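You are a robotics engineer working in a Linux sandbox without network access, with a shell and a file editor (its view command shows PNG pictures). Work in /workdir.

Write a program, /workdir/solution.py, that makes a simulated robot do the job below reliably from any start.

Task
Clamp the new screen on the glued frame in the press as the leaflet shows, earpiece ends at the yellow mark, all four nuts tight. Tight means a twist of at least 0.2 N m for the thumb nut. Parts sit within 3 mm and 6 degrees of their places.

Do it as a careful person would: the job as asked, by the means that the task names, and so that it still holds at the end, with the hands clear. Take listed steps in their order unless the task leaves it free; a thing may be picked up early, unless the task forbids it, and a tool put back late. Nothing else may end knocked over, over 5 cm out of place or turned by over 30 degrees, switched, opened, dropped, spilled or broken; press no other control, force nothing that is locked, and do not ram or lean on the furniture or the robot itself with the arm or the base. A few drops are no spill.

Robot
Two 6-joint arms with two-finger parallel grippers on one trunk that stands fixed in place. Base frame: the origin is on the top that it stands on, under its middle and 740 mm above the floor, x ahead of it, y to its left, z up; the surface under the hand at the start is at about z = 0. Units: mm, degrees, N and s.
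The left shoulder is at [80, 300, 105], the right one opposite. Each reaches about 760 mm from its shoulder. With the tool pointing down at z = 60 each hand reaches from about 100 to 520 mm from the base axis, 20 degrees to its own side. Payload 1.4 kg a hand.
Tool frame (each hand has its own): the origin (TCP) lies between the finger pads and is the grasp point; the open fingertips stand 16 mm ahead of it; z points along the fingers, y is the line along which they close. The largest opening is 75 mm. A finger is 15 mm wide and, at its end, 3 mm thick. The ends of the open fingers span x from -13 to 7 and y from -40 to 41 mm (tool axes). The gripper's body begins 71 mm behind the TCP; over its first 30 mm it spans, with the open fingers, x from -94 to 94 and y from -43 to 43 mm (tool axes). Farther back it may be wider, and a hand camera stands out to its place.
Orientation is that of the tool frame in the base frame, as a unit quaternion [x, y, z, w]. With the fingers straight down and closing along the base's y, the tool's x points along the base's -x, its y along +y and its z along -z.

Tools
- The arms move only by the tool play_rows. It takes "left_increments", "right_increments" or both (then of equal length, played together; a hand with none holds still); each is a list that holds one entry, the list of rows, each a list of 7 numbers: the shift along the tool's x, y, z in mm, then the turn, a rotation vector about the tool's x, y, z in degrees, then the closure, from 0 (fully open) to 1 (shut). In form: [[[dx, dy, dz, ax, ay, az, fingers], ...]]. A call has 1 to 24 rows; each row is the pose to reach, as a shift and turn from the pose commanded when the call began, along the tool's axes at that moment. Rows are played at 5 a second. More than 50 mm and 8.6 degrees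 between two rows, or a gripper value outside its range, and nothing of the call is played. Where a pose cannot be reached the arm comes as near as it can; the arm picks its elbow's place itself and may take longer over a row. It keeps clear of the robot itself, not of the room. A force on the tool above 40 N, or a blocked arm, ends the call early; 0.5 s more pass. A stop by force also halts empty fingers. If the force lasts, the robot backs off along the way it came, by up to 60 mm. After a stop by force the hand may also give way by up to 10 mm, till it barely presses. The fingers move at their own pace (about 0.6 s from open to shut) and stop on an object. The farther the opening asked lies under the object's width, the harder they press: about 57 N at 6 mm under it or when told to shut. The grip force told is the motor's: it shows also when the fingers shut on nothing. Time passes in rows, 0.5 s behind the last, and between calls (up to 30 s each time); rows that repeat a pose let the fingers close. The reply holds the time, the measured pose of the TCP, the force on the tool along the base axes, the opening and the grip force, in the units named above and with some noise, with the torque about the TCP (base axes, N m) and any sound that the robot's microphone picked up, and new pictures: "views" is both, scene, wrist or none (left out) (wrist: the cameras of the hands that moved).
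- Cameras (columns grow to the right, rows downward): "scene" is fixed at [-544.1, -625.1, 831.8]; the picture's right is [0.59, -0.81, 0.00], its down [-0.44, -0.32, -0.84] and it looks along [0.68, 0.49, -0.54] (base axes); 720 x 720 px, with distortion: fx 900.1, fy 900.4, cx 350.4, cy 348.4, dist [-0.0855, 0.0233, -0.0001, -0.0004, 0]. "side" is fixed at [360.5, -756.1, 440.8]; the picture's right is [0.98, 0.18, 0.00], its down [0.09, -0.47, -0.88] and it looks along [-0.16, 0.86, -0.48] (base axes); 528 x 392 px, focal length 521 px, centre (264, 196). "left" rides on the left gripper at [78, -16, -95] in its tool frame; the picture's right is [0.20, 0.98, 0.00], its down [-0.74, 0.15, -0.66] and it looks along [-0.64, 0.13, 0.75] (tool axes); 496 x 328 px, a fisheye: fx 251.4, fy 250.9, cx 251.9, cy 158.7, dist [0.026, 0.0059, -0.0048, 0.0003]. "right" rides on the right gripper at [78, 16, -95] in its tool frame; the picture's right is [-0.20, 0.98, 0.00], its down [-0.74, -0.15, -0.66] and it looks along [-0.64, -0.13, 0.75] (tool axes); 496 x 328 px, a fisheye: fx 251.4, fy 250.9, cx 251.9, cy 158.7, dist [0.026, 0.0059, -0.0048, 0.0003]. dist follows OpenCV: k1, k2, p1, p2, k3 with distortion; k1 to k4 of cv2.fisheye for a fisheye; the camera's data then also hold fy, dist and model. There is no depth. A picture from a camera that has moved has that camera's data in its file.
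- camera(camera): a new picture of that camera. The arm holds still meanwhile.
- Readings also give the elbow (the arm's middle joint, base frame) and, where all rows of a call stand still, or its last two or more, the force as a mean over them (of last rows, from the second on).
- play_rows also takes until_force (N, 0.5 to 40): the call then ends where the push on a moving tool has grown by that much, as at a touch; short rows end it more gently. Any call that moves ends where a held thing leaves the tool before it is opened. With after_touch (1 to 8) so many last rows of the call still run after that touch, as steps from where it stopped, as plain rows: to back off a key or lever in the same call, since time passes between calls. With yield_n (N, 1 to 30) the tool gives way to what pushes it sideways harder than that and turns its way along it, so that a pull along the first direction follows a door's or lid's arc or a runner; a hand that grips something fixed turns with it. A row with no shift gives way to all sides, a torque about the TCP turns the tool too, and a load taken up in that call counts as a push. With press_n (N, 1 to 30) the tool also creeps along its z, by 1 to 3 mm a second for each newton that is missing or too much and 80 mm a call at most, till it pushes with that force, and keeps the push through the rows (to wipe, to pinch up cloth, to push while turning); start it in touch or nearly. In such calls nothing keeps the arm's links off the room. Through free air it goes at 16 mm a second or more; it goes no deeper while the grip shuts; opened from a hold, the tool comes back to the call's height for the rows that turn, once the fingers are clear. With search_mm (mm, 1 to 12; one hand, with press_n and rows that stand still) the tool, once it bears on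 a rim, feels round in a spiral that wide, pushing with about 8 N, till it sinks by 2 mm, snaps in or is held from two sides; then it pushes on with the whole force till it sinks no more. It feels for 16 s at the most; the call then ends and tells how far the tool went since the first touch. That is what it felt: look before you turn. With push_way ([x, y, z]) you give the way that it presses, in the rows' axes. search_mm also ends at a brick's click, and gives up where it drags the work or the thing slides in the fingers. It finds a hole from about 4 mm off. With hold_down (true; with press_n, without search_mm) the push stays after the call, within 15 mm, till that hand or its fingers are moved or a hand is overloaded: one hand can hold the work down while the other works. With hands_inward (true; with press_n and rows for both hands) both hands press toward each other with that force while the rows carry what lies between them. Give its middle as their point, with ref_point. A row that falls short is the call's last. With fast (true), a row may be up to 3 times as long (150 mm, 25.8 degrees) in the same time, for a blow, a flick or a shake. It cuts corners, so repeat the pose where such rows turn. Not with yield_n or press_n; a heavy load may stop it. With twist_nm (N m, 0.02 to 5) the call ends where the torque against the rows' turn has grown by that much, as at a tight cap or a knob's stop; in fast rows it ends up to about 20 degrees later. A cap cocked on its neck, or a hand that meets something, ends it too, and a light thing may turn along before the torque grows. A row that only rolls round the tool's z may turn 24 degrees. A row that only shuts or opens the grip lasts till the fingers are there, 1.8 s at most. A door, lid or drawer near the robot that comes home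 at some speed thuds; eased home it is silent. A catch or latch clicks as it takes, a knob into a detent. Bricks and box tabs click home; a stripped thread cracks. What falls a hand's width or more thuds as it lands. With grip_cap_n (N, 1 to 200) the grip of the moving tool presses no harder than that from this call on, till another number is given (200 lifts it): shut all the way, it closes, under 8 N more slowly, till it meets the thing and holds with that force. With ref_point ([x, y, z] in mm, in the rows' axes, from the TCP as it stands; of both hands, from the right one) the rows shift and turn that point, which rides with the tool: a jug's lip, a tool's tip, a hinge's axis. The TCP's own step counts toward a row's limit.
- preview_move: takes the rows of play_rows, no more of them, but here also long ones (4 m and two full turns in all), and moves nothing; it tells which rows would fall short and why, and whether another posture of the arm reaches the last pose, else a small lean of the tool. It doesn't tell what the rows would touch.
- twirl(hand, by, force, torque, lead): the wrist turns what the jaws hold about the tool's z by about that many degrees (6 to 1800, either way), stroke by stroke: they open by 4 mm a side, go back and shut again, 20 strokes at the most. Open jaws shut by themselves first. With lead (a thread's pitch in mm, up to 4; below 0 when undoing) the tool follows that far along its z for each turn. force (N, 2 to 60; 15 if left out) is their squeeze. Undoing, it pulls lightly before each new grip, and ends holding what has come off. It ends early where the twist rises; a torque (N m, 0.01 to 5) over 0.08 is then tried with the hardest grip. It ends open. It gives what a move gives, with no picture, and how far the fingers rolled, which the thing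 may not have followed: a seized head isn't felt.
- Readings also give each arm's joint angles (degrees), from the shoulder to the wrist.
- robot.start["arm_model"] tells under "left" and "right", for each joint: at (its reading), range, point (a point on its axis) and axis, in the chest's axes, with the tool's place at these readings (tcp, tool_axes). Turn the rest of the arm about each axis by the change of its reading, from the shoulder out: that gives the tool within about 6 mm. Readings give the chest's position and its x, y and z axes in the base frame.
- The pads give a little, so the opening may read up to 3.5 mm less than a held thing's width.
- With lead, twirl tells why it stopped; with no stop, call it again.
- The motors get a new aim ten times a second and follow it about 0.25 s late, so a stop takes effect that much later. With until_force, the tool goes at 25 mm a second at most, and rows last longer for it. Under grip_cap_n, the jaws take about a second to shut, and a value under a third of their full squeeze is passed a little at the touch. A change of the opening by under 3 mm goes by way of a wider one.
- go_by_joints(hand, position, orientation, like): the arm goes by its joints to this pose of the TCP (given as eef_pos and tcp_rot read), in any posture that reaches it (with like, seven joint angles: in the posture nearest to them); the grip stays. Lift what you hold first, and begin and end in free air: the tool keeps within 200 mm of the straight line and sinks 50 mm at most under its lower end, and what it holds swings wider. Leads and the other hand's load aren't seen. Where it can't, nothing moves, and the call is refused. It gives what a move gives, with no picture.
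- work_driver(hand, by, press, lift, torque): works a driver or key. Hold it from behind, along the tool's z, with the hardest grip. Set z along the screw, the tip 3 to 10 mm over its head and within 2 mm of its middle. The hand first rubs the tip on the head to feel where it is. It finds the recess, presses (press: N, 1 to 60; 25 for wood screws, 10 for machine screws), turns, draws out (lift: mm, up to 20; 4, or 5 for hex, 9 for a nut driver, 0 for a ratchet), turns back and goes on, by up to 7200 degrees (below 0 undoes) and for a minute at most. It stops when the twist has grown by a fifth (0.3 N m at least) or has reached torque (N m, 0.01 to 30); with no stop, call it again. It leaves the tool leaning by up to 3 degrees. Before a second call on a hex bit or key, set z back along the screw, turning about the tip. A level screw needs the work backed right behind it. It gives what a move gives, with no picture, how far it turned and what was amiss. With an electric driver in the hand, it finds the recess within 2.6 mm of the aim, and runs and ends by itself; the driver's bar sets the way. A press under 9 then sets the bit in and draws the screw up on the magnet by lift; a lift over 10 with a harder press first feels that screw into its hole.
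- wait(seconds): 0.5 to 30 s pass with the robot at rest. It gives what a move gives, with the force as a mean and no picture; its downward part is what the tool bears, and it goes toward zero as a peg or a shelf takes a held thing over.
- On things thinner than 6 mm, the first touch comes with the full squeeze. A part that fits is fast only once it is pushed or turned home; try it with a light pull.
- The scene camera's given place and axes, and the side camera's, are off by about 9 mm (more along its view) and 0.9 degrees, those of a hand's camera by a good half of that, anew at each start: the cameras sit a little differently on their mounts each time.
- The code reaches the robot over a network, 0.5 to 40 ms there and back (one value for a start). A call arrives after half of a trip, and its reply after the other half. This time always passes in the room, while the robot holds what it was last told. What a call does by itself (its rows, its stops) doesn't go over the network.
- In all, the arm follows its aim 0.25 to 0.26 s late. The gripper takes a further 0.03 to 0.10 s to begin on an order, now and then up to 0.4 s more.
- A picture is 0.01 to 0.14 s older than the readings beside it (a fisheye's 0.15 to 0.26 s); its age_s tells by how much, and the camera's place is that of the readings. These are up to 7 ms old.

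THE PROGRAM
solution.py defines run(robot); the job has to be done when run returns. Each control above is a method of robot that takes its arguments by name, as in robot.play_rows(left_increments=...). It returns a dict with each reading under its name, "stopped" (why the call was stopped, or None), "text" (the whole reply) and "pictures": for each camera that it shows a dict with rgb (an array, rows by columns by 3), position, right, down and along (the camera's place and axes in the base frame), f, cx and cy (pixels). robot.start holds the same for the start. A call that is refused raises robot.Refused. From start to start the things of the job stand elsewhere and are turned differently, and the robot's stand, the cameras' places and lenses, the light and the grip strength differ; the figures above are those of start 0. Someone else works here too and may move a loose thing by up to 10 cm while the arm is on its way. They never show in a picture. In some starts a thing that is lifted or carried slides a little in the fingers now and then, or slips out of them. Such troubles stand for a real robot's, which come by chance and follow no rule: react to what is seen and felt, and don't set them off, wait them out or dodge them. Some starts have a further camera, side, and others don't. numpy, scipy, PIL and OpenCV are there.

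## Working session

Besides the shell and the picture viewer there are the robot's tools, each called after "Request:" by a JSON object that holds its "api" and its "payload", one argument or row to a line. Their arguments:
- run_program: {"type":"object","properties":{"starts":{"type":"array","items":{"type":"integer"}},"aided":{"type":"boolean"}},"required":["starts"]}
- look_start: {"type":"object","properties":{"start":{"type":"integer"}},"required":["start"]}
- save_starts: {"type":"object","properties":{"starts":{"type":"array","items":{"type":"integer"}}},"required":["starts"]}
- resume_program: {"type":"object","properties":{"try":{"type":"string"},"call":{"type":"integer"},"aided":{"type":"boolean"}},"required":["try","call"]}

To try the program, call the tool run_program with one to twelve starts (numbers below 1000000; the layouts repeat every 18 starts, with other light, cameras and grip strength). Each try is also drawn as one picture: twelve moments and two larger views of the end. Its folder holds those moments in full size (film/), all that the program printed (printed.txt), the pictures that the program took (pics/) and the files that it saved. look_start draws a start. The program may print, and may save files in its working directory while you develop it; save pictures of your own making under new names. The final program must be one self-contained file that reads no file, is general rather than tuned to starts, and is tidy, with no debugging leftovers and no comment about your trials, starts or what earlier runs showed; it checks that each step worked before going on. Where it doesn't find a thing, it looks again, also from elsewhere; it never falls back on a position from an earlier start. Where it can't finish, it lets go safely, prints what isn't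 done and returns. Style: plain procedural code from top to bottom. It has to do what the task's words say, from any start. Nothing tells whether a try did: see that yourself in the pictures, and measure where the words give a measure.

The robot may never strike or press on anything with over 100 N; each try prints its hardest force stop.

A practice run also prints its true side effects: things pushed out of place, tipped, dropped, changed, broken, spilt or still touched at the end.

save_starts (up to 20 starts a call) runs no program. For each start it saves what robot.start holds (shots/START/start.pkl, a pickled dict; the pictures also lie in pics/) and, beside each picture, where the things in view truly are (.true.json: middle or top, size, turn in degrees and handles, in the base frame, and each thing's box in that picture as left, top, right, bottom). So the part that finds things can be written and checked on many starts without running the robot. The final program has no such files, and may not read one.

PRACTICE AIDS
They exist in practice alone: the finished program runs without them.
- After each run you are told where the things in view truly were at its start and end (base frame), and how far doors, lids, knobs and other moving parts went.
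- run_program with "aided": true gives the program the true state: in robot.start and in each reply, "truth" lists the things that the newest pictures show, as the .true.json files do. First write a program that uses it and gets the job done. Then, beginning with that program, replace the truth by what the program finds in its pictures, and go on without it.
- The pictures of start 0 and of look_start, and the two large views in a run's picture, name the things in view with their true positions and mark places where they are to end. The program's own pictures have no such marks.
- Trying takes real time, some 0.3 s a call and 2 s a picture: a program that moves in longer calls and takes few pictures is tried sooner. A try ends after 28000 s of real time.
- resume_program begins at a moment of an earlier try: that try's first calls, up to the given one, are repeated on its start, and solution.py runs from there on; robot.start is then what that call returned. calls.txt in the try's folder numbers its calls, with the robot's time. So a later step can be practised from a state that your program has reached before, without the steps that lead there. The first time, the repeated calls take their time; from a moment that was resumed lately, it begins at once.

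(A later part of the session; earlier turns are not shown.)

Request:
{"api": "run_program", "payload": {
  "starts": [14,32,2,21,23,25,30,35,27,28,34,22],
  "aided": true
}}

```text
start 14: the program ran to its end; ended at 878 s after 478 calls; force stops 0; side effects: none; picture: runs/023_start14/film.png
truly, at the start (base frame, mm): bed pad middle [430.0, 255.0, 18.0], turned -90.0 degrees; glued frame middle [340.0, 255.0, 19.0], turned -90.0 degrees; new screen middle [250.0, 255.0, 17.0], turned -90.0 degrees; pressure plate middle [495.0, -208.0, 12.0], turned 4.0 degrees; stop peg middle [282.0, -104.0, 25.0], turned 50.0 degrees; stop peg middle [198.0, -318.0, 17.0], turned 28.0 degrees; stop peg middle [147.0, -304.0, 17.0], turned 82.0 degrees; stop peg middle [154.0, -177.0, 17.0], turned -148.0 degrees; stop peg middle [410.0, -296.0, 25.0], turned -23.0 degrees; stop peg middle [108.0, -210.0, 17.0], turned 131.0 degrees; clamp bar middle [309.0, 347.0, 13.0], turned -94.0 degrees; clamp bar middle [152.0, 252.0, 5.0], turned -22.0 degrees; nylon spacer middle [156.0, 62.0, 5.0], turned -58.0 degrees; nylon spacer middle [411.0, -384.0, 5.0], turned 154.0 degrees; nylon spacer middle [286.0, -164.0, 13.0], turned -113.0 degrees; nylon spacer middle [325.0, -263.0, 13.0], turned 125.0 degrees
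truly, at the end (base frame, mm): bed pad middle [430.0, 255.0, 18.0], turned -90.0 degrees; glued frame middle [340.0, 255.0, 19.0], turned -90.0 degrees; new screen middle [250.0, 255.0, 17.0], turned -90.0 degrees; pressure plate middle [495.0, -208.0, 12.0], turned 4.0 degrees; stop peg middle [340.0, 119.0, 31.0], turned 58.0 degrees; stop peg middle [305.0, -2.0, 31.0], turned 84.0 degrees; stop peg middle [376.0, 102.0, 31.0], turned -79.0 degrees; stop peg middle [340.0, -19.0, 31.0], turned 154.0 degrees; stop peg middle [375.0, -2.0, 31.0], turned 21.0 degrees; stop peg middle [108.0, -210.0, 17.0], turned 131.0 degrees; clamp bar middle [309.0, 347.0, 13.0], turned -94.0 degrees; clamp bar middle [152.0, 252.0, 5.0], turned -22.0 degrees; nylon spacer middle [156.0, 62.0, 5.0], turned -58.0 degrees; nylon spacer middle [411.0, -384.0, 5.0], turned 154.0 degrees; nylon spacer middle [286.0, -164.0, 13.0], turned -113.0 degrees; nylon spacer middle [325.0, -263.0, 13.0], turned 125.0 degrees
Not in the press: 1 x stop peg, 1 x bed pad, 1 x glued frame, 1 x new screen, 1 x pressure plate, 2 x clamp bar, 4 x spacer, 4 x thumb nut.
The nuts are not all tight.

start 32: the program ran to its end; ended at 923 s after 543 calls; force stops 0; side effects: none; picture: runs/023_start32/film.png
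truly, at the start (base frame, mm): bed pad middle [430.0, 255.0, 18.0], turned -90.0 degrees; glued frame middle [340.0, 255.0, 19.0], turned -90.0 degrees; new screen middle [250.0, 255.0, 17.0], turned -90.0 degrees; pressure plate middle [495.0, -208.0, 12.0], turned 4.0 degrees; stop peg middle [282.0, -104.0, 25.0], turned 50.0 degrees; stop peg middle [198.0, -318.0, 17.0], turned 28.0 degrees; stop peg middle [147.0, -304.0, 17.0], turned 82.0 degrees; stop peg middle [154.0, -177.0, 17.0], turned -148.0 degrees; stop peg middle [410.0, -296.0, 25.0], turned -23.0 degrees; stop peg middle [108.0, -210.0, 17.0], turned 131.0 degrees; clamp bar middle [309.0, 347.0, 13.0], turned -94.0 degrees; clamp bar middle [152.0, 252.0, 5.0], turned -22.0 degrees; nylon spacer middle [156.0, 62.0, 5.0], turned -58.0 degrees; nylon spacer middle [411.0, -384.0, 5.0], turned 154.0 degrees; nylon spacer middle [286.0, -164.0, 13.0], turned -113.0 degrees; nylon spacer middle [325.0, -263.0, 13.0], turned 125.0 degrees
truly, at the end (base frame, mm): bed pad middle [430.0, 255.0, 18.0], turned -90.0 degrees; glued frame middle [340.0, 255.0, 19.0], turned -90.0 degrees; new screen middle [250.0, 255.0, 17.0], turned -90.0 degrees; pressure plate middle [495.0, -208.0, 12.0], turned 4.0 degrees; stop peg middle [340.0, 119.0, 31.0], turned 63.0 degrees; stop peg middle [304.0, -2.0, 31.0], turned 79.0 degrees; stop peg middle [376.0, 102.0, 31.0], turned -77.0 degrees; stop peg middle [340.0, -19.0, 31.0], turned 155.0 degrees; stop peg middle [375.0, -2.0, 31.0], turned 18.0 degrees; stop peg middle [108.0, -210.0, 17.0], turned 131.0 degrees; clamp bar middle [309.0, 347.0, 13.0], turned -94.0 degrees; clamp bar middle [152.0, 252.0, 5.0], turned -22.0 degrees; nylon spacer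 middle [156.0, 62.0, 5.0], turned -58.0 degrees; nylon spacer middle [411.0, -384.0, 5.0], turned 154.0 degrees; nylon spacer middle [286.0, -164.0, 13.0], turned -113.0 degrees; nylon spacer middle [325.0, -263.0, 13.0], turned 125.0 degrees
Not in the press: 1 x stop peg, 1 x bed pad, 1 x glued frame, 1 x new screen, 1 x pressure plate, 2 x clamp bar, 4 x spacer, 4 x thumb nut.
The nuts are not all tight.

start 2: the program ran to its end; ended at 1052 s after 561 calls; force stops 0; side effects: none; picture: runs/023_start2/film.png
truly, at the start (base frame, mm): bed pad middle [480.0, 305.0, 18.0], turned -90.0 degrees; glued frame middle [390.0, 305.0, 19.0], turned -90.0 degrees; new screen middle [300.0, 305.0, 17.0], turned -90.0 degrees; pressure plate middle [478.0, -115.0, 14.0], turned -90.0 degrees; stop peg middle [402.0, -275.0, 25.0], turned 153.0 degrees; stop peg middle [497.0, 144.0, 25.0], turned -36.0 degrees; stop peg middle [376.0, -171.0, 25.0], turned 6.0 degrees; stop peg middle [365.0, -346.0, 17.0], turned 24.0 degrees; stop peg middle [474.0, -278.0, 25.0], turned -171.0 degrees; stop peg middle [448.0, -241.0, 25.0], turned -113.0 degrees; clamp bar middle [178.0, 55.0, 5.0], turned -42.0 degrees; clamp bar middle [390.0, 455.0, 13.0], turned -90.0 degrees; nylon spacer middle [610.0, -146.0, 5.0], turned -148.0 degrees; nylon spacer middle [266.0, -222.0, 13.0], turned 52.0 degrees; nylon spacer middle [245.0, -46.0, 7.0], turned -91.0 degrees; nylon spacer middle [224.0, -86.0, 5.0], turned -142.0 degrees
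truly, at the end (base frame, mm): bed pad middle [389.0, 100.0, 27.0], turned 90.0 degrees; glued frame middle [390.0, 102.0, 34.0], turned -90.0 degrees; new screen middle [391.0, 106.0, 38.0], turned -90.0 degrees; pressure plate middle [478.0, -115.0, 14.0], turned -90.0 degrees; stop peg middle [426.0, 48.0, 31.0], turned 103.0 degrees; stop peg middle [390.0, 174.0, 36.0], turned -11.0 degrees; stop peg middle [354.0, 48.0, 31.0], turned 57.0 degrees; stop peg middle [390.0, 32.0, 31.0], turned -33.0 degrees; stop peg middle [426.0, 152.0, 31.0], turned -101.0 degrees; stop peg middle [351.0, 136.0, 30.0], turned -5.0 degrees; clamp bar middle [178.0, 55.0, 5.0], turned -42.0 degrees; clamp bar middle [390.0, 455.0, 13.0], turned -90.0 degrees; nylon spacer middle [610.0, -146.0, 5.0], turned -148.0 degrees; nylon spacer middle [266.0, -222.0, 13.0], turned 52.0 degrees; nylon spacer middle [245.0, -46.0, 7.0], turned -91.0 degrees; nylon spacer middle [224.0, -86.0, 5.0], turned -142.0 degrees
Setback: the new screen does not sit in its place.
Setback: no new screen is to be seen.
Setback: no new screen is to be seen.
Setback: no new screen is to be seen.
Setback: no new screen is to be seen.
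Setback: no new screen is to be seen.
Setback: no new screen is to be seen.
Not in the press: 1 x new screen, 1 x pressure plate, 2 x clamp bar, 4 x spacer, 4 x thumb nut.
The nuts are not all tight.

start 21: the program ran to its end; ended at 2263 s after 1205 calls; force stops 0; side effects: none; picture: runs/023_start21/film.png
truly, at the start (base frame, mm): bed pad middle [430.0, 305.0, 18.0], turned -90.0 degrees; glued frame middle [340.0, 305.0, 19.0], turned -90.0 degrees; new screen middle [250.0, 305.0, 17.0], turned -90.0 degrees; pressure plate middle [448.0, -279.0, 14.0], turned -51.0 degrees; stop peg middle [218.0, 46.0, 25.0], turned -4.0 degrees; stop peg middle [332.0, -176.0, 25.0], turned 25.0 degrees; stop peg middle [431.0, -99.0, 25.0], turned 107.0 degrees; stop peg middle [438.0, -15.0, 25.0], turned 109.0 degrees; stop peg middle [129.0, -104.0, 17.0], turned 173.0 degrees; stop peg middle [221.0, -84.0, 25.0], turned -97.0 degrees; clamp bar middle [340.0, 405.0, 13.0], turned -90.0 degrees; clamp bar middle [340.0, 455.0, 13.0], turned -90.0 degrees; nylon spacer middle [235.0, -146.0, 13.0], turned -69.0 degrees; nylon spacer middle [452.0, 38.0, 13.0], turned -26.0 degrees; nylon spacer middle [342.0, -302.0, 5.0], turned 120.0 degrees; nylon spacer middle [540.0, -194.0, 5.0], turned -162.0 degrees
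truly, at the end (base frame, mm): bed pad middle [340.0, 100.0, 26.0], turned 90.0 degrees; glued frame middle [339.0, 100.0, 33.0], turned -90.0 degrees; new screen middle [340.0, 100.0, 36.0], turned -90.0 degrees; pressure plate middle [341.0, 100.0, 44.0], turned 90.0 degrees; stop peg middle [340.0, 168.0, 31.0], turned 34.0 degrees; stop peg middle [304.0, 48.0, 31.0], turned 79.0 degrees; stop peg middle [304.0, 152.0, 31.0], turned 30.0 degrees; stop peg middle [376.0, 47.0, 31.0], turned -171.0 degrees; stop peg middle [340.0, 31.0, 31.0], turned -152.0 degrees; stop peg middle [376.0, 152.0, 31.0], turned -102.0 degrees; clamp bar middle [340.0, 138.0, 55.0], turned -90.0 degrees; clamp bar middle [340.0, 62.0, 55.0], turned -90.0 degrees; nylon spacer middle [288.0, 62.0, 64.0], turned -117.0 degrees; nylon spacer middle [288.0, 138.0, 64.0], turned -4.0 degrees; nylon spacer middle [392.0, 61.0, 64.0], turned 84.0 degrees; nylon spacer middle [392.0, 139.0, 64.0], turned -100.0 degrees
Setback: the left arm did not get through: stopped in row 5 (left hand): the held thing left the tool; the commanded pose is now the measured one.
Setback: the spacer is not where it was.
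Setback: the spacer is not where it was.
The screen is clamped and all four nuts are tight.

start 23: the program ran to its end; ended at 1463 s after 631 calls; force stops 0; side effects: none; picture: runs/023_start23/film.png
truly, at the start (base frame, mm): bed pad middle [480.0, 305.0, 18.0], turned -90.0 degrees; glued frame middle [390.0, 305.0, 19.0], turned -90.0 degrees; new screen middle [300.0, 305.0, 17.0], turned -90.0 degrees; pressure plate middle [238.0, 49.0, 12.0], turned 78.0 degrees; stop peg middle [441.0, -228.0, 25.0], turned -40.0 degrees; stop peg middle [375.0, -40.0, 25.0], turned 87.0 degrees; stop peg middle [429.0, -37.0, 25.0], turned -115.0 degrees; stop peg middle [484.0, -249.0, 25.0], turned 28.0 degrees; stop peg middle [322.0, -343.0, 17.0], turned -97.0 degrees; stop peg middle [471.0, -114.0, 25.0], turned -167.0 degrees; clamp bar middle [488.0, 74.0, 13.0], turned 173.0 degrees; clamp bar middle [245.0, 417.0, 12.0], turned 92.0 degrees; nylon spacer middle [214.0, -69.0, 5.0], turned 130.0 degrees; nylon spacer middle [219.0, -319.0, 5.0], turned 107.0 degrees; nylon spacer middle [225.0, -269.0, 5.0], turned 65.0 degrees; nylon spacer middle [153.0, -157.0, 5.0], turned -85.0 degrees
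truly, at the end (base frame, mm): bed pad middle [391.0, 100.0, 27.0], turned 89.0 degrees; glued frame middle [392.0, 102.0, 34.0], turned -90.0 degrees; new screen middle [300.0, 305.0, 17.0], turned -90.0 degrees; pressure plate middle [237.0, 49.0, 12.0], turned 78.0 degrees; stop peg middle [354.0, 48.0, 31.0], turned 146.0 degrees; stop peg middle [392.0, 170.0, 33.0], turned 146.0 degrees; stop peg middle [426.0, 153.0, 31.0], turned -124.0 degrees; stop peg middle [427.0, 48.0, 32.0], turned 56.0 degrees; stop peg middle [469.0, 36.0, 26.0], turned -108.0 degrees; stop peg middle [355.0, 152.0, 31.0], turned 124.0 degrees; clamp bar middle [488.0, 74.0, 13.0], turned 173.0 degrees; clamp bar middle [245.0, 417.0, 12.0], turned 92.0 degrees; nylon spacer middle [214.0, -69.0, 5.0], turned 130.0 degrees; nylon spacer middle [219.0, -319.0, 5.0], turned 107.0 degrees; nylon spacer middle [225.0, -269.0, 5.0], turned 65.0 degrees; nylon spacer middle [153.0, -157.0, 5.0], turned -85.0 degrees
Setback: a stop peg has come out of its hole.
Setback: the stop peg is not where it was.
Setback: no stop peg is within reach.
Setback: the stop peg is not where it was.
Setback: the stop peg is not where it was.
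Setback: the stop peg is not where it was.
Setback: the stop peg is not where it was.
Not in the press: 1 x stop peg, 1 x new screen, 1 x pressure plate, 2 x clamp bar, 4 x spacer, 4 x thumb nut.
The nuts are not all tight.

start 25: the program ran to its end; ended at 2062 s after 1100 calls; force stops 0; side effects: none; picture: runs/023_start25/film.png
truly, at the start (base frame, mm): bed pad middle [480.0, 255.0, 18.0], turned -90.0 degrees; glued frame middle [390.0, 255.0, 19.0], turned -90.0 degrees; new screen middle [300.0, 255.0, 17.0], turned -90.0 degrees; pressure plate middle [478.0, -165.0, 14.0], turned -90.0 degrees; stop peg middle [513.0, -412.0, 17.0], turned 99.0 degrees; stop peg middle [461.0, -255.0, 25.0], turned -133.0 degrees; stop peg middle [464.0, -326.0, 25.0], turned 133.0 degrees; stop peg middle [570.0, -246.0, 17.0], turned 56.0 degrees; stop peg middle [389.0, -293.0, 26.0], turned -24.0 degrees; stop peg middle [295.0, -288.0, 25.0], turned -89.0 degrees; clamp bar middle [434.0, 368.0, 13.0], turned 94.0 degrees; clamp bar middle [194.0, 263.0, 5.0], turned 147.0 degrees; nylon spacer middle [211.0, 113.0, 5.0], turned -124.0 degrees; nylon spacer middle [248.0, -293.0, 9.0], turned 12.0 degrees; nylon spacer middle [515.0, 24.0, 13.0], turned -33.0 degrees; nylon spacer middle [487.0, -292.0, 13.0], turned 3.0 degrees
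truly, at the end (base frame, mm): bed pad middle [390.0, 50.0, 26.0], turned -90.0 degrees; glued frame middle [390.0, 49.0, 33.0], turned -90.0 degrees; new screen middle [390.0, 49.0, 36.0], turned -90.0 degrees; pressure plate middle [391.0, 51.0, 44.0], turned -90.0 degrees; stop peg middle [354.0, 103.0, 31.0], turned 146.0 degrees; stop peg middle [426.0, -2.0, 31.0], turned -100.0 degrees; stop peg middle [390.0, 119.0, 31.0], turned -176.0 degrees; stop peg middle [426.0, 102.0, 31.0], turned -8.0 degrees; stop peg middle [354.0, -2.0, 31.0], turned 22.0 degrees; stop peg middle [390.0, -19.0, 31.0], turned -139.0 degrees; clamp bar middle [390.0, 12.0, 55.0], turned 90.0 degrees; clamp bar middle [390.0, 88.0, 55.0], turned 89.0 degrees; nylon spacer middle [338.0, 89.0, 64.0], turned -76.0 degrees; nylon spacer middle [441.0, 12.0, 64.0], turned -176.0 degrees; nylon spacer middle [442.0, 88.0, 64.0], turned -79.0 degrees; thumb nut middle [338.0, 12.0, 76.0], turned 36.0 degrees
The screen is clamped and all four nuts are tight.

start 30: the program ran to its end; ended at 3404 s after 1780 calls; force stops 0; side effects: none; picture: runs/023_start30/film.png
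truly, at the start (base frame, mm): bed pad middle [480.0, 305.0, 18.0], turned -90.0 degrees; glued frame middle [390.0, 305.0, 19.0], turned -90.0 degrees; new screen middle [300.0, 305.0, 17.0], turned -90.0 degrees; pressure plate middle [497.0, -161.0, 14.0], turned 88.0 degrees; stop peg middle [300.0, -253.0, 25.0], turned 0.0 degrees; stop peg middle [457.0, -245.0, 25.0], turned 135.0 degrees; stop peg middle [356.0, -122.0, 25.0], turned -55.0 degrees; stop peg middle [223.0, 148.0, 17.0], turned 129.0 degrees; stop peg middle [439.0, -23.0, 25.0], turned -108.0 degrees; stop peg middle [196.0, -104.0, 17.0], turned 77.0 degrees; clamp bar middle [390.0, 405.0, 13.0], turned -90.0 degrees; clamp bar middle [390.0, 455.0, 13.0], turned -90.0 degrees; nylon spacer middle [205.0, -323.0, 5.0], turned -80.0 degrees; nylon spacer middle [126.0, -214.0, 5.0], turned -176.0 degrees; nylon spacer middle [433.0, -279.0, 13.0], turned 24.0 degrees; nylon spacer middle [284.0, 35.0, 13.0], turned -18.0 degrees
truly, at the end (base frame, mm): bed pad middle [390.0, 100.0, 26.0], turned 90.0 degrees; glued frame middle [390.0, 100.0, 33.0], turned -90.0 degrees; new screen middle [391.0, 100.0, 36.0], turned -90.0 degrees; pressure plate middle [390.0, 99.0, 44.0], turned 90.0 degrees; stop peg middle [426.0, 48.0, 31.0], turned -54.0 degrees; stop peg middle [354.0, 153.0, 31.0], turned 166.0 degrees; stop peg middle [426.0, 151.0, 31.0], turned -35.0 degrees; stop peg middle [390.0, 169.0, 31.0], turned -168.0 degrees; stop peg middle [354.0, 49.0, 31.0], turned -79.0 degrees; stop peg middle [390.0, 31.0, 31.0], turned 101.0 degrees; clamp bar middle [389.0, 63.0, 55.0], turned -90.0 degrees; clamp bar middle [390.0, 138.0, 55.0], turned -90.0 degrees; nylon spacer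 middle [339.0, 138.0, 65.0], turned 70.0 degrees; nylon spacer middle [338.0, 63.0, 64.0], turned 110.0 degrees; nylon spacer middle [441.0, 62.0, 64.0], turned 35.0 degrees; nylon spacer middle [442.0, 138.0, 64.0], turned 98.0 degrees
Setback: the stop peg has slipped from the fingers.
Setback: the left arm did not get through: stopped in row 1 (left hand): the held thing left the tool; the commanded pose is now the measured one.
Setback: the spacer is not where it was.
Setback: the spacer is not where it was.
Setback: the spacer is not where it was.
Setback: the spacer is not where it was.
Setback: the spacer is not where it was.
Setback: the spacer is not where it was.
Setback: the spacer is not where it was.
Setback: the spacer is not where it was.
Setback: the spacer is not where it was.
The screen is clamped and all four nuts are tight.

start 35: the program ran to its end; ended at 2211 s after 1211 calls; force stops 0; side effects: none; picture: runs/023_start35/film.png
truly, at the start (base frame, mm): bed pad middle [430.0, 155.0, 18.0], turned -90.0 degrees; glued frame middle [340.0, 155.0, 19.0], turned -90.0 degrees; new screen middle [250.0, 155.0, 17.0], turned -90.0 degrees; pressure plate middle [438.0, -345.0, 14.0], turned -134.0 degrees; stop peg middle [143.0, -10.0, 17.0], turned 120.0 degrees; stop peg middle [136.0, -323.0, 17.0], turned 120.0 degrees; stop peg middle [434.0, -175.0, 25.0], turned -47.0 degrees; stop peg middle [328.0, -485.0, 17.0], turned 73.0 degrees; stop peg middle [461.0, -249.0, 25.0], turned 112.0 degrees; stop peg middle [158.0, -382.0, 17.0], turned -154.0 degrees; clamp bar middle [340.0, 255.0, 13.0], turned -90.0 degrees; clamp bar middle [340.0, 305.0, 13.0], turned -90.0 degrees; nylon spacer middle [247.0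, -117.0, 13.0], turned 145.0 degrees; nylon spacer middle [458.0, 5.0, 13.0], turned -126.0 degrees; nylon spacer middle [526.0, -475.0, 5.0], turned -25.0 degrees; nylon spacer middle [163.0, -231.0, 5.0], turned 34.0 degrees
truly, at the end (base frame, mm): bed pad middle [340.0, -51.0, 26.0], turned -90.0 degrees; glued frame middle [340.0, -51.0, 33.0], turned -90.0 degrees; new screen middle [340.0, -50.0, 36.0], turned -90.0 degrees; pressure plate middle [340.0, -50.0, 44.0], turned -90.0 degrees; stop peg middle [340.0, 19.0, 31.0], turned -119.0 degrees; stop peg middle [376.0, 2.0, 31.0], turned 137.0 degrees; stop peg middle [304.0, -102.0, 31.0], turned 89.0 degrees; stop peg middle [340.0, -119.0, 31.0], turned -171.0 degrees; stop peg middle [376.0, -102.0, 31.0], turned -135.0 degrees; stop peg middle [305.0, 2.0, 31.0], turned -21.0 degrees; clamp bar middle [339.0, -89.0, 55.0], turned -90.0 degrees; clamp bar middle [339.0, -13.0, 55.0], turned -90.0 degrees; nylon spacer middle [288.0, -13.0, 64.0], turned -153.0 degrees; nylon spacer middle [391.0, -13.0, 64.0], turned -89.0 degrees; nylon spacer middle [391.0, -89.0, 64.0], turned 21.0 degrees; nylon spacer middle [288.0, -88.0, 65.0], turned 133.0 degrees
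Setback: the fingers missed the thumb nut.
Setback: no thumb nut is to be seen.
The screen is clamped and all four nuts are tight.

start 27: the program ran to its end; ended at 2308 s after 1165 calls; force stops 0; side effects: none; picture: runs/023_start27/film.png
truly, at the start (base frame, mm): bed pad middle [480.0, 305.0, 18.0], turned -90.0 degrees; glued frame middle [390.0, 305.0, 19.0], turned -90.0 degrees; new screen middle [300.0, 305.0, 17.0], turned -90.0 degrees; pressure plate middle [478.0, -115.0, 14.0], turned -90.0 degrees; stop peg middle [239.0, 47.0, 8.0], turned 55.0 degrees; stop peg middle [499.0, 68.0, 25.0], turned 162.0 degrees; stop peg middle [191.0, 156.0, 17.0], turned 15.0 degrees; stop peg middle [605.0, -146.0, 17.0], turned 86.0 degrees; stop peg middle [189.0, -214.0, 17.0], turned 20.0 degrees; stop peg middle [210.0, -297.0, 17.0], turned 132.0 degrees; clamp bar middle [390.0, 405.0, 13.0], turned -90.0 degrees; clamp bar middle [323.0, 484.0, 12.0], turned -97.0 degrees; nylon spacer middle [197.0, 6.0, 5.0], turned -35.0 degrees; nylon spacer middle [189.0, -54.0, 5.0], turned -155.0 degrees; nylon spacer middle [530.0, -308.0, 5.0], turned -93.0 degrees; nylon spacer middle [501.0, -212.0, 13.0], turned -141.0 degrees
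truly, at the end (base frame, mm): bed pad middle [390.0, 99.0, 26.0], turned 90.0 degrees; glued frame middle [390.0, 99.0, 33.0], turned -90.0 degrees; new screen middle [390.0, 100.0, 36.0], turned -90.0 degrees; pressure plate middle [391.0, 100.0, 44.0], turned -90.0 degrees; stop peg middle [390.0, 31.0, 31.0], turned -35.0 degrees; stop peg middle [391.0, 169.0, 31.0], turned 93.0 degrees; stop peg middle [355.0, 152.0, 31.0], turned 66.0 degrees; stop peg middle [426.0, 48.0, 31.0], turned -31.0 degrees; stop peg middle [354.0, 48.0, 31.0], turned -176.0 degrees; clamp bar middle [390.0, 138.0, 55.0], turned -91.0 degrees; clamp bar middle [390.0, 62.0, 55.0], turned -90.0 degrees; nylon spacer middle [339.0, 139.0, 65.0], turned 154.0 degrees; nylon spacer middle [338.0, 62.0, 65.0], turned -167.0 degrees; nylon spacer middle [442.0, 137.0, 65.0], turned -112.0 degrees; nylon spacer middle [442.0, 61.0, 65.0], turned -130.0 degrees; thumb nut middle [338.0, 138.0, 76.0], turned 149.0 degrees
The screen is clamped and all four nuts are tight.

start 28: the program ran to its end; ended at 2191 s after 1165 calls; force stops 0; side effects: none; picture: runs/023_start28/film.png
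truly, at the start (base frame, mm): bed pad middle [480.0, 155.0, 18.0], turned -90.0 degrees; glued frame middle [390.0, 155.0, 19.0], turned -90.0 degrees; new screen middle [300.0, 155.0, 17.0], turned -90.0 degrees; pressure plate middle [536.0, -347.0, 12.0], turned 85.0 degrees; stop peg middle [258.0, -347.0, 25.0], turned -96.0 degrees; stop peg middle [517.0, 71.0, 25.0], turned 161.0 degrees; stop peg middle [522.0, -207.0, 25.0], turned -29.0 degrees; stop peg middle [220.0, -39.0, 17.0], turned -129.0 degrees; stop peg middle [216.0, -71.0, 17.0], turned -139.0 degrees; stop peg middle [293.0, -183.0, 25.0], turned -15.0 degrees; clamp bar middle [390.0, 255.0, 13.0], turned -90.0 degrees; clamp bar middle [479.0, 321.0, 13.0], turned 75.0 degrees; nylon spacer middle [468.0, -487.0, 5.0], turned -143.0 degrees; nylon spacer middle [268.0, -80.0, 13.0], turned -86.0 degrees; nylon spacer middle [312.0, -229.0, 13.0], turned -38.0 degrees; nylon spacer middle [293.0, -323.0, 13.0], turned -37.0 degrees
truly, at the end (base frame, mm): bed pad middle [390.0, -51.0, 27.0], turned -90.0 degrees; glued frame middle [389.0, -51.0, 33.0], turned -90.0 degrees; new screen middle [390.0, -51.0, 37.0], turned -91.0 degrees; pressure plate middle [389.0, -50.0, 45.0], turned -90.0 degrees; stop peg middle [354.0, -102.0, 31.0], turned -49.0 degrees; stop peg middle [425.0, 2.0, 31.0], turned -169.0 degrees; stop peg middle [354.0, 2.0, 31.0], turned 76.0 degrees; stop peg middle [390.0, 19.0, 31.0], turned -107.0 degrees; stop peg middle [390.0, -119.0, 31.0], turned 160.0 degrees; stop peg middle [426.0, -102.0, 31.0], turned -64.0 degrees; clamp bar middle [390.0, -13.0, 56.0], turned -90.0 degrees; clamp bar middle [389.0, -88.0, 56.0], turned 90.0 degrees; nylon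 spacer middle [442.0, -11.0, 65.0], turned -37.0 degrees; nylon spacer middle [339.0, -12.0, 65.0], turned -111.0 degrees; nylon spacer middle [442.0, -87.0, 65.0], turned -59.0 degrees; nylon spacer middle [338.0, -87.0, 65.0], turned -109.0 degrees
Setback: the spacer is not where it was.
Setback: the thumb nut is not where it was.
Setback: the thumb nut is not where it was.
Setback: the thumb nut is not where it was.
Setback: the thumb nut is not where it was.
Setback: the thumb nut is not where it was.
Setback: no thumb nut is to be seen.
Setback: the thumb nut is not where it was.
Setback: no thumb nut is to be seen.
Not in the press: 1 x thumb nut.
The nuts are not all tight.

start 34: the program ran to its end; ended at 2098 s after 1136 calls; force stops 0; side effects: none; picture: runs/023_start34/film.png
truly, at the start (base frame, mm): bed pad middle [480.0, 155.0, 18.0], turned -90.0 degrees; glued frame middle [390.0, 155.0, 19.0], turned -90.0 degrees; new screen middle [300.0, 155.0, 17.0], turned -90.0 degrees; pressure plate middle [478.0, -265.0, 14.0], turned -90.0 degrees; stop peg middle [442.0, -504.0, 17.0], turned 158.0 degrees; stop peg middle [549.0, -339.0, 17.0], turned 55.0 degrees; stop peg middle [347.0, -209.0, 25.0], turned 0.0 degrees; stop peg middle [398.0, -437.0, 17.0], turned 80.0 degrees; stop peg middle [495.0, -159.0, 25.0], turned -39.0 degrees; stop peg middle [206.0, -325.0, 17.0], turned 112.0 degrees; clamp bar middle [390.0, 255.0, 13.0], turned -90.0 degrees; clamp bar middle [390.0, 305.0, 13.0], turned -90.0 degrees; nylon spacer middle [508.0, -98.0, 13.0], turned 0.0 degrees; nylon spacer middle [294.0, 60.0, 13.0], turned 130.0 degrees; nylon spacer middle [306.0, -465.0, 5.0], turned 90.0 degrees; nylon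 spacer middle [511.0, -412.0, 13.0], turned 5.0 degrees
truly, at the end (base frame, mm): bed pad middle [390.0, -49.0, 26.0], turned -91.0 degrees; glued frame middle [390.0, -49.0, 33.0], turned -90.0 degrees; new screen middle [389.0, -49.0, 36.0], turned -90.0 degrees; pressure plate middle [390.0, -51.0, 44.0], turned -90.0 degrees; stop peg middle [425.0, -103.0, 31.0], turned -87.0 degrees; stop peg middle [426.0, 1.0, 31.0], turned 17.0 degrees; stop peg middle [390.0, 19.0, 31.0], turned 123.0 degrees; stop peg middle [390.0, -119.0, 31.0], turned 145.0 degrees; stop peg middle [355.0, 2.0, 31.0], turned 56.0 degrees; stop peg middle [354.0, -102.0, 31.0], turned 158.0 degrees; clamp bar middle [390.0, -89.0, 55.0], turned -90.0 degrees; clamp bar middle [390.0, -12.0, 55.0], turned -90.0 degrees; nylon spacer middle [442.0, -12.0, 64.0], turned 2.0 degrees; nylon spacer middle [338.0, -11.0, 65.0], turned -163.0 degrees; nylon spacer middle [338.0, -88.0, 65.0], turned 92.0 degrees; nylon spacer middle [441.0, -89.0, 64.0], turned -34.0 degrees
The screen is clamped and all four nuts are tight.

start 22: the program ran to its end; ended at 2240 s after 1184 calls; force stops 0; side effects: none; picture: runs/023_start22/film.png
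truly, at the start (base frame, mm): bed pad middle [430.0, 355.0, 18.0], turned -90.0 degrees; glued frame middle [340.0, 355.0, 19.0], turned -90.0 degrees; new screen middle [250.0, 355.0, 17.0], turned -90.0 degrees; pressure plate middle [435.0, -241.0, 13.0], turned 105.0 degrees; stop peg middle [68.0, -170.0, 17.0], turned 61.0 degrees; stop peg middle [167.0, 162.0, 17.0], turned -94.0 degrees; stop peg middle [180.0, 49.0, 6.0], turned 84.0 degrees; stop peg middle [191.0, -42.0, 17.0], turned 121.0 degrees; stop peg middle [348.0, -276.0, 17.0], turned -39.0 degrees; stop peg middle [132.0, -47.0, 17.0], turned -40.0 degrees; clamp bar middle [340.0, 455.0, 13.0], turned -90.0 degrees; clamp bar middle [340.0, 505.0, 13.0], turned -90.0 degrees; nylon spacer middle [327.0, 29.0, 13.0], turned -90.0 degrees; nylon spacer middle [193.0, -147.0, 7.0], turned 95.0 degrees; nylon spacer middle [258.0, -172.0, 13.0], turned -7.0 degrees; thumb nut middle [148.0, 18.0, 7.0], turned -86.0 degrees
truly, at the end (base frame, mm): bed pad middle [340.0, 150.0, 26.0], turned 90.0 degrees; glued frame middle [340.0, 150.0, 33.0], turned -90.0 degrees; new screen middle [340.0, 149.0, 36.0], turned -90.0 degrees; pressure plate middle [342.0, 151.0, 44.0], turned 90.0 degrees; stop peg middle [377.0, 98.0, 31.0], turned -169.0 degrees; stop peg middle [341.0, 220.0, 31.0], turned 149.0 degrees; stop peg middle [340.0, 82.0, 31.0], turned -79.0 degrees; stop peg middle [305.0, 203.0, 31.0], turned -168.0 degrees; stop peg middle [305.0, 99.0, 31.0], turned 11.0 degrees; stop peg middle [377.0, 203.0, 31.0], turned -8.0 degrees; clamp bar middle [341.0, 188.0, 55.0], turned -90.0 degrees; clamp bar middle [340.0, 114.0, 55.0], turned -90.0 degrees; nylon spacer middle [392.0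, 113.0, 64.0], turned 94.0 degrees; nylon spacer middle [290.0, 189.0, 65.0], turned -103.0 degrees; nylon spacer middle [288.0, 113.0, 65.0], turned -24.0 degrees; nylon spacer middle [394.0, 188.0, 64.0], turned 92.0 degrees
Setback: the right arm did not get through: stopped in row 8 (right hand): the held thing left the tool; the commanded pose is now the measured one.
The screen is clamped and all four nuts are tight.
```

```bash
cd /workdir; ls; ls runs | tail -30; wc -l src/*
```

```text
build.py
dv.py
e1.py
ed1.py
ed2.py
ed3.py
ed4.py
ed5.py
ed6.py
ex.py
fin.py
kin.py
lib.py
m_dev.py
m_exp.py
m_nut.py
m_survey.py
mont.py
names.py
off.py
old
pics
pl.py
runs
shots
solution.py
src
start0
sub.py
summ.py
t20.py
t21.py
t22.py
t23.py
t24.py
t25.py
t26.py
t27.py
t28.py
t29.py
t30.py
t31.py
t32.py
t33.py
t34.py
t40.py
t41.py
t42.py
t43.py
t44.py
t45.py
t46.py
t47.py
t48.py
t49.py
t50.py
t51.py
t52.py
t53.py
t54.py
t55.py
t56.py
t57.py
t58.py
t59.py
t60.py
t61.py
t62.py
t63.py
t64.py
t65.py
t66.py
t67.py
t68.py
t69.py
t70.py
t71.py
t72.py
t73.py
t74.py
t75.py
t76.py
t77.py
t78.py
t79.py
t80.py
t81.py
t82.py
t83.py
t84.py
t85.py
t86.py
t87.py
t88.py
t89.py
t90.py
t91.py
t92.py
t93.py
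t94.py
t95.py
tr.py
v
v.png
vis.py
020_start16
020_start4
020_start6
020_start8
020_start9
021_start10
021_start12
021_start14
021_start16
021_start17
021_start2
021_start3
021_start4
021_start5
021_start7
021_start8
021_start9
022_start14
023_start14
023_start2
023_start21
023_start22
023_start23
023_start25
023_start27
023_start28
023_start30
023_start32
023_start34
023_start35
   179 src/a_geometry.py
   391 src/b_vision.py
    99 src/c_motion.py
   290 src/d_parts.py
   295 src/e_planning.py
   438 src/f_handling.py
   111 src/g_nuts.py
   132 src/h_job.py
    16 src/y_debug.py
    18 src/z_main.py
  1969 total
```

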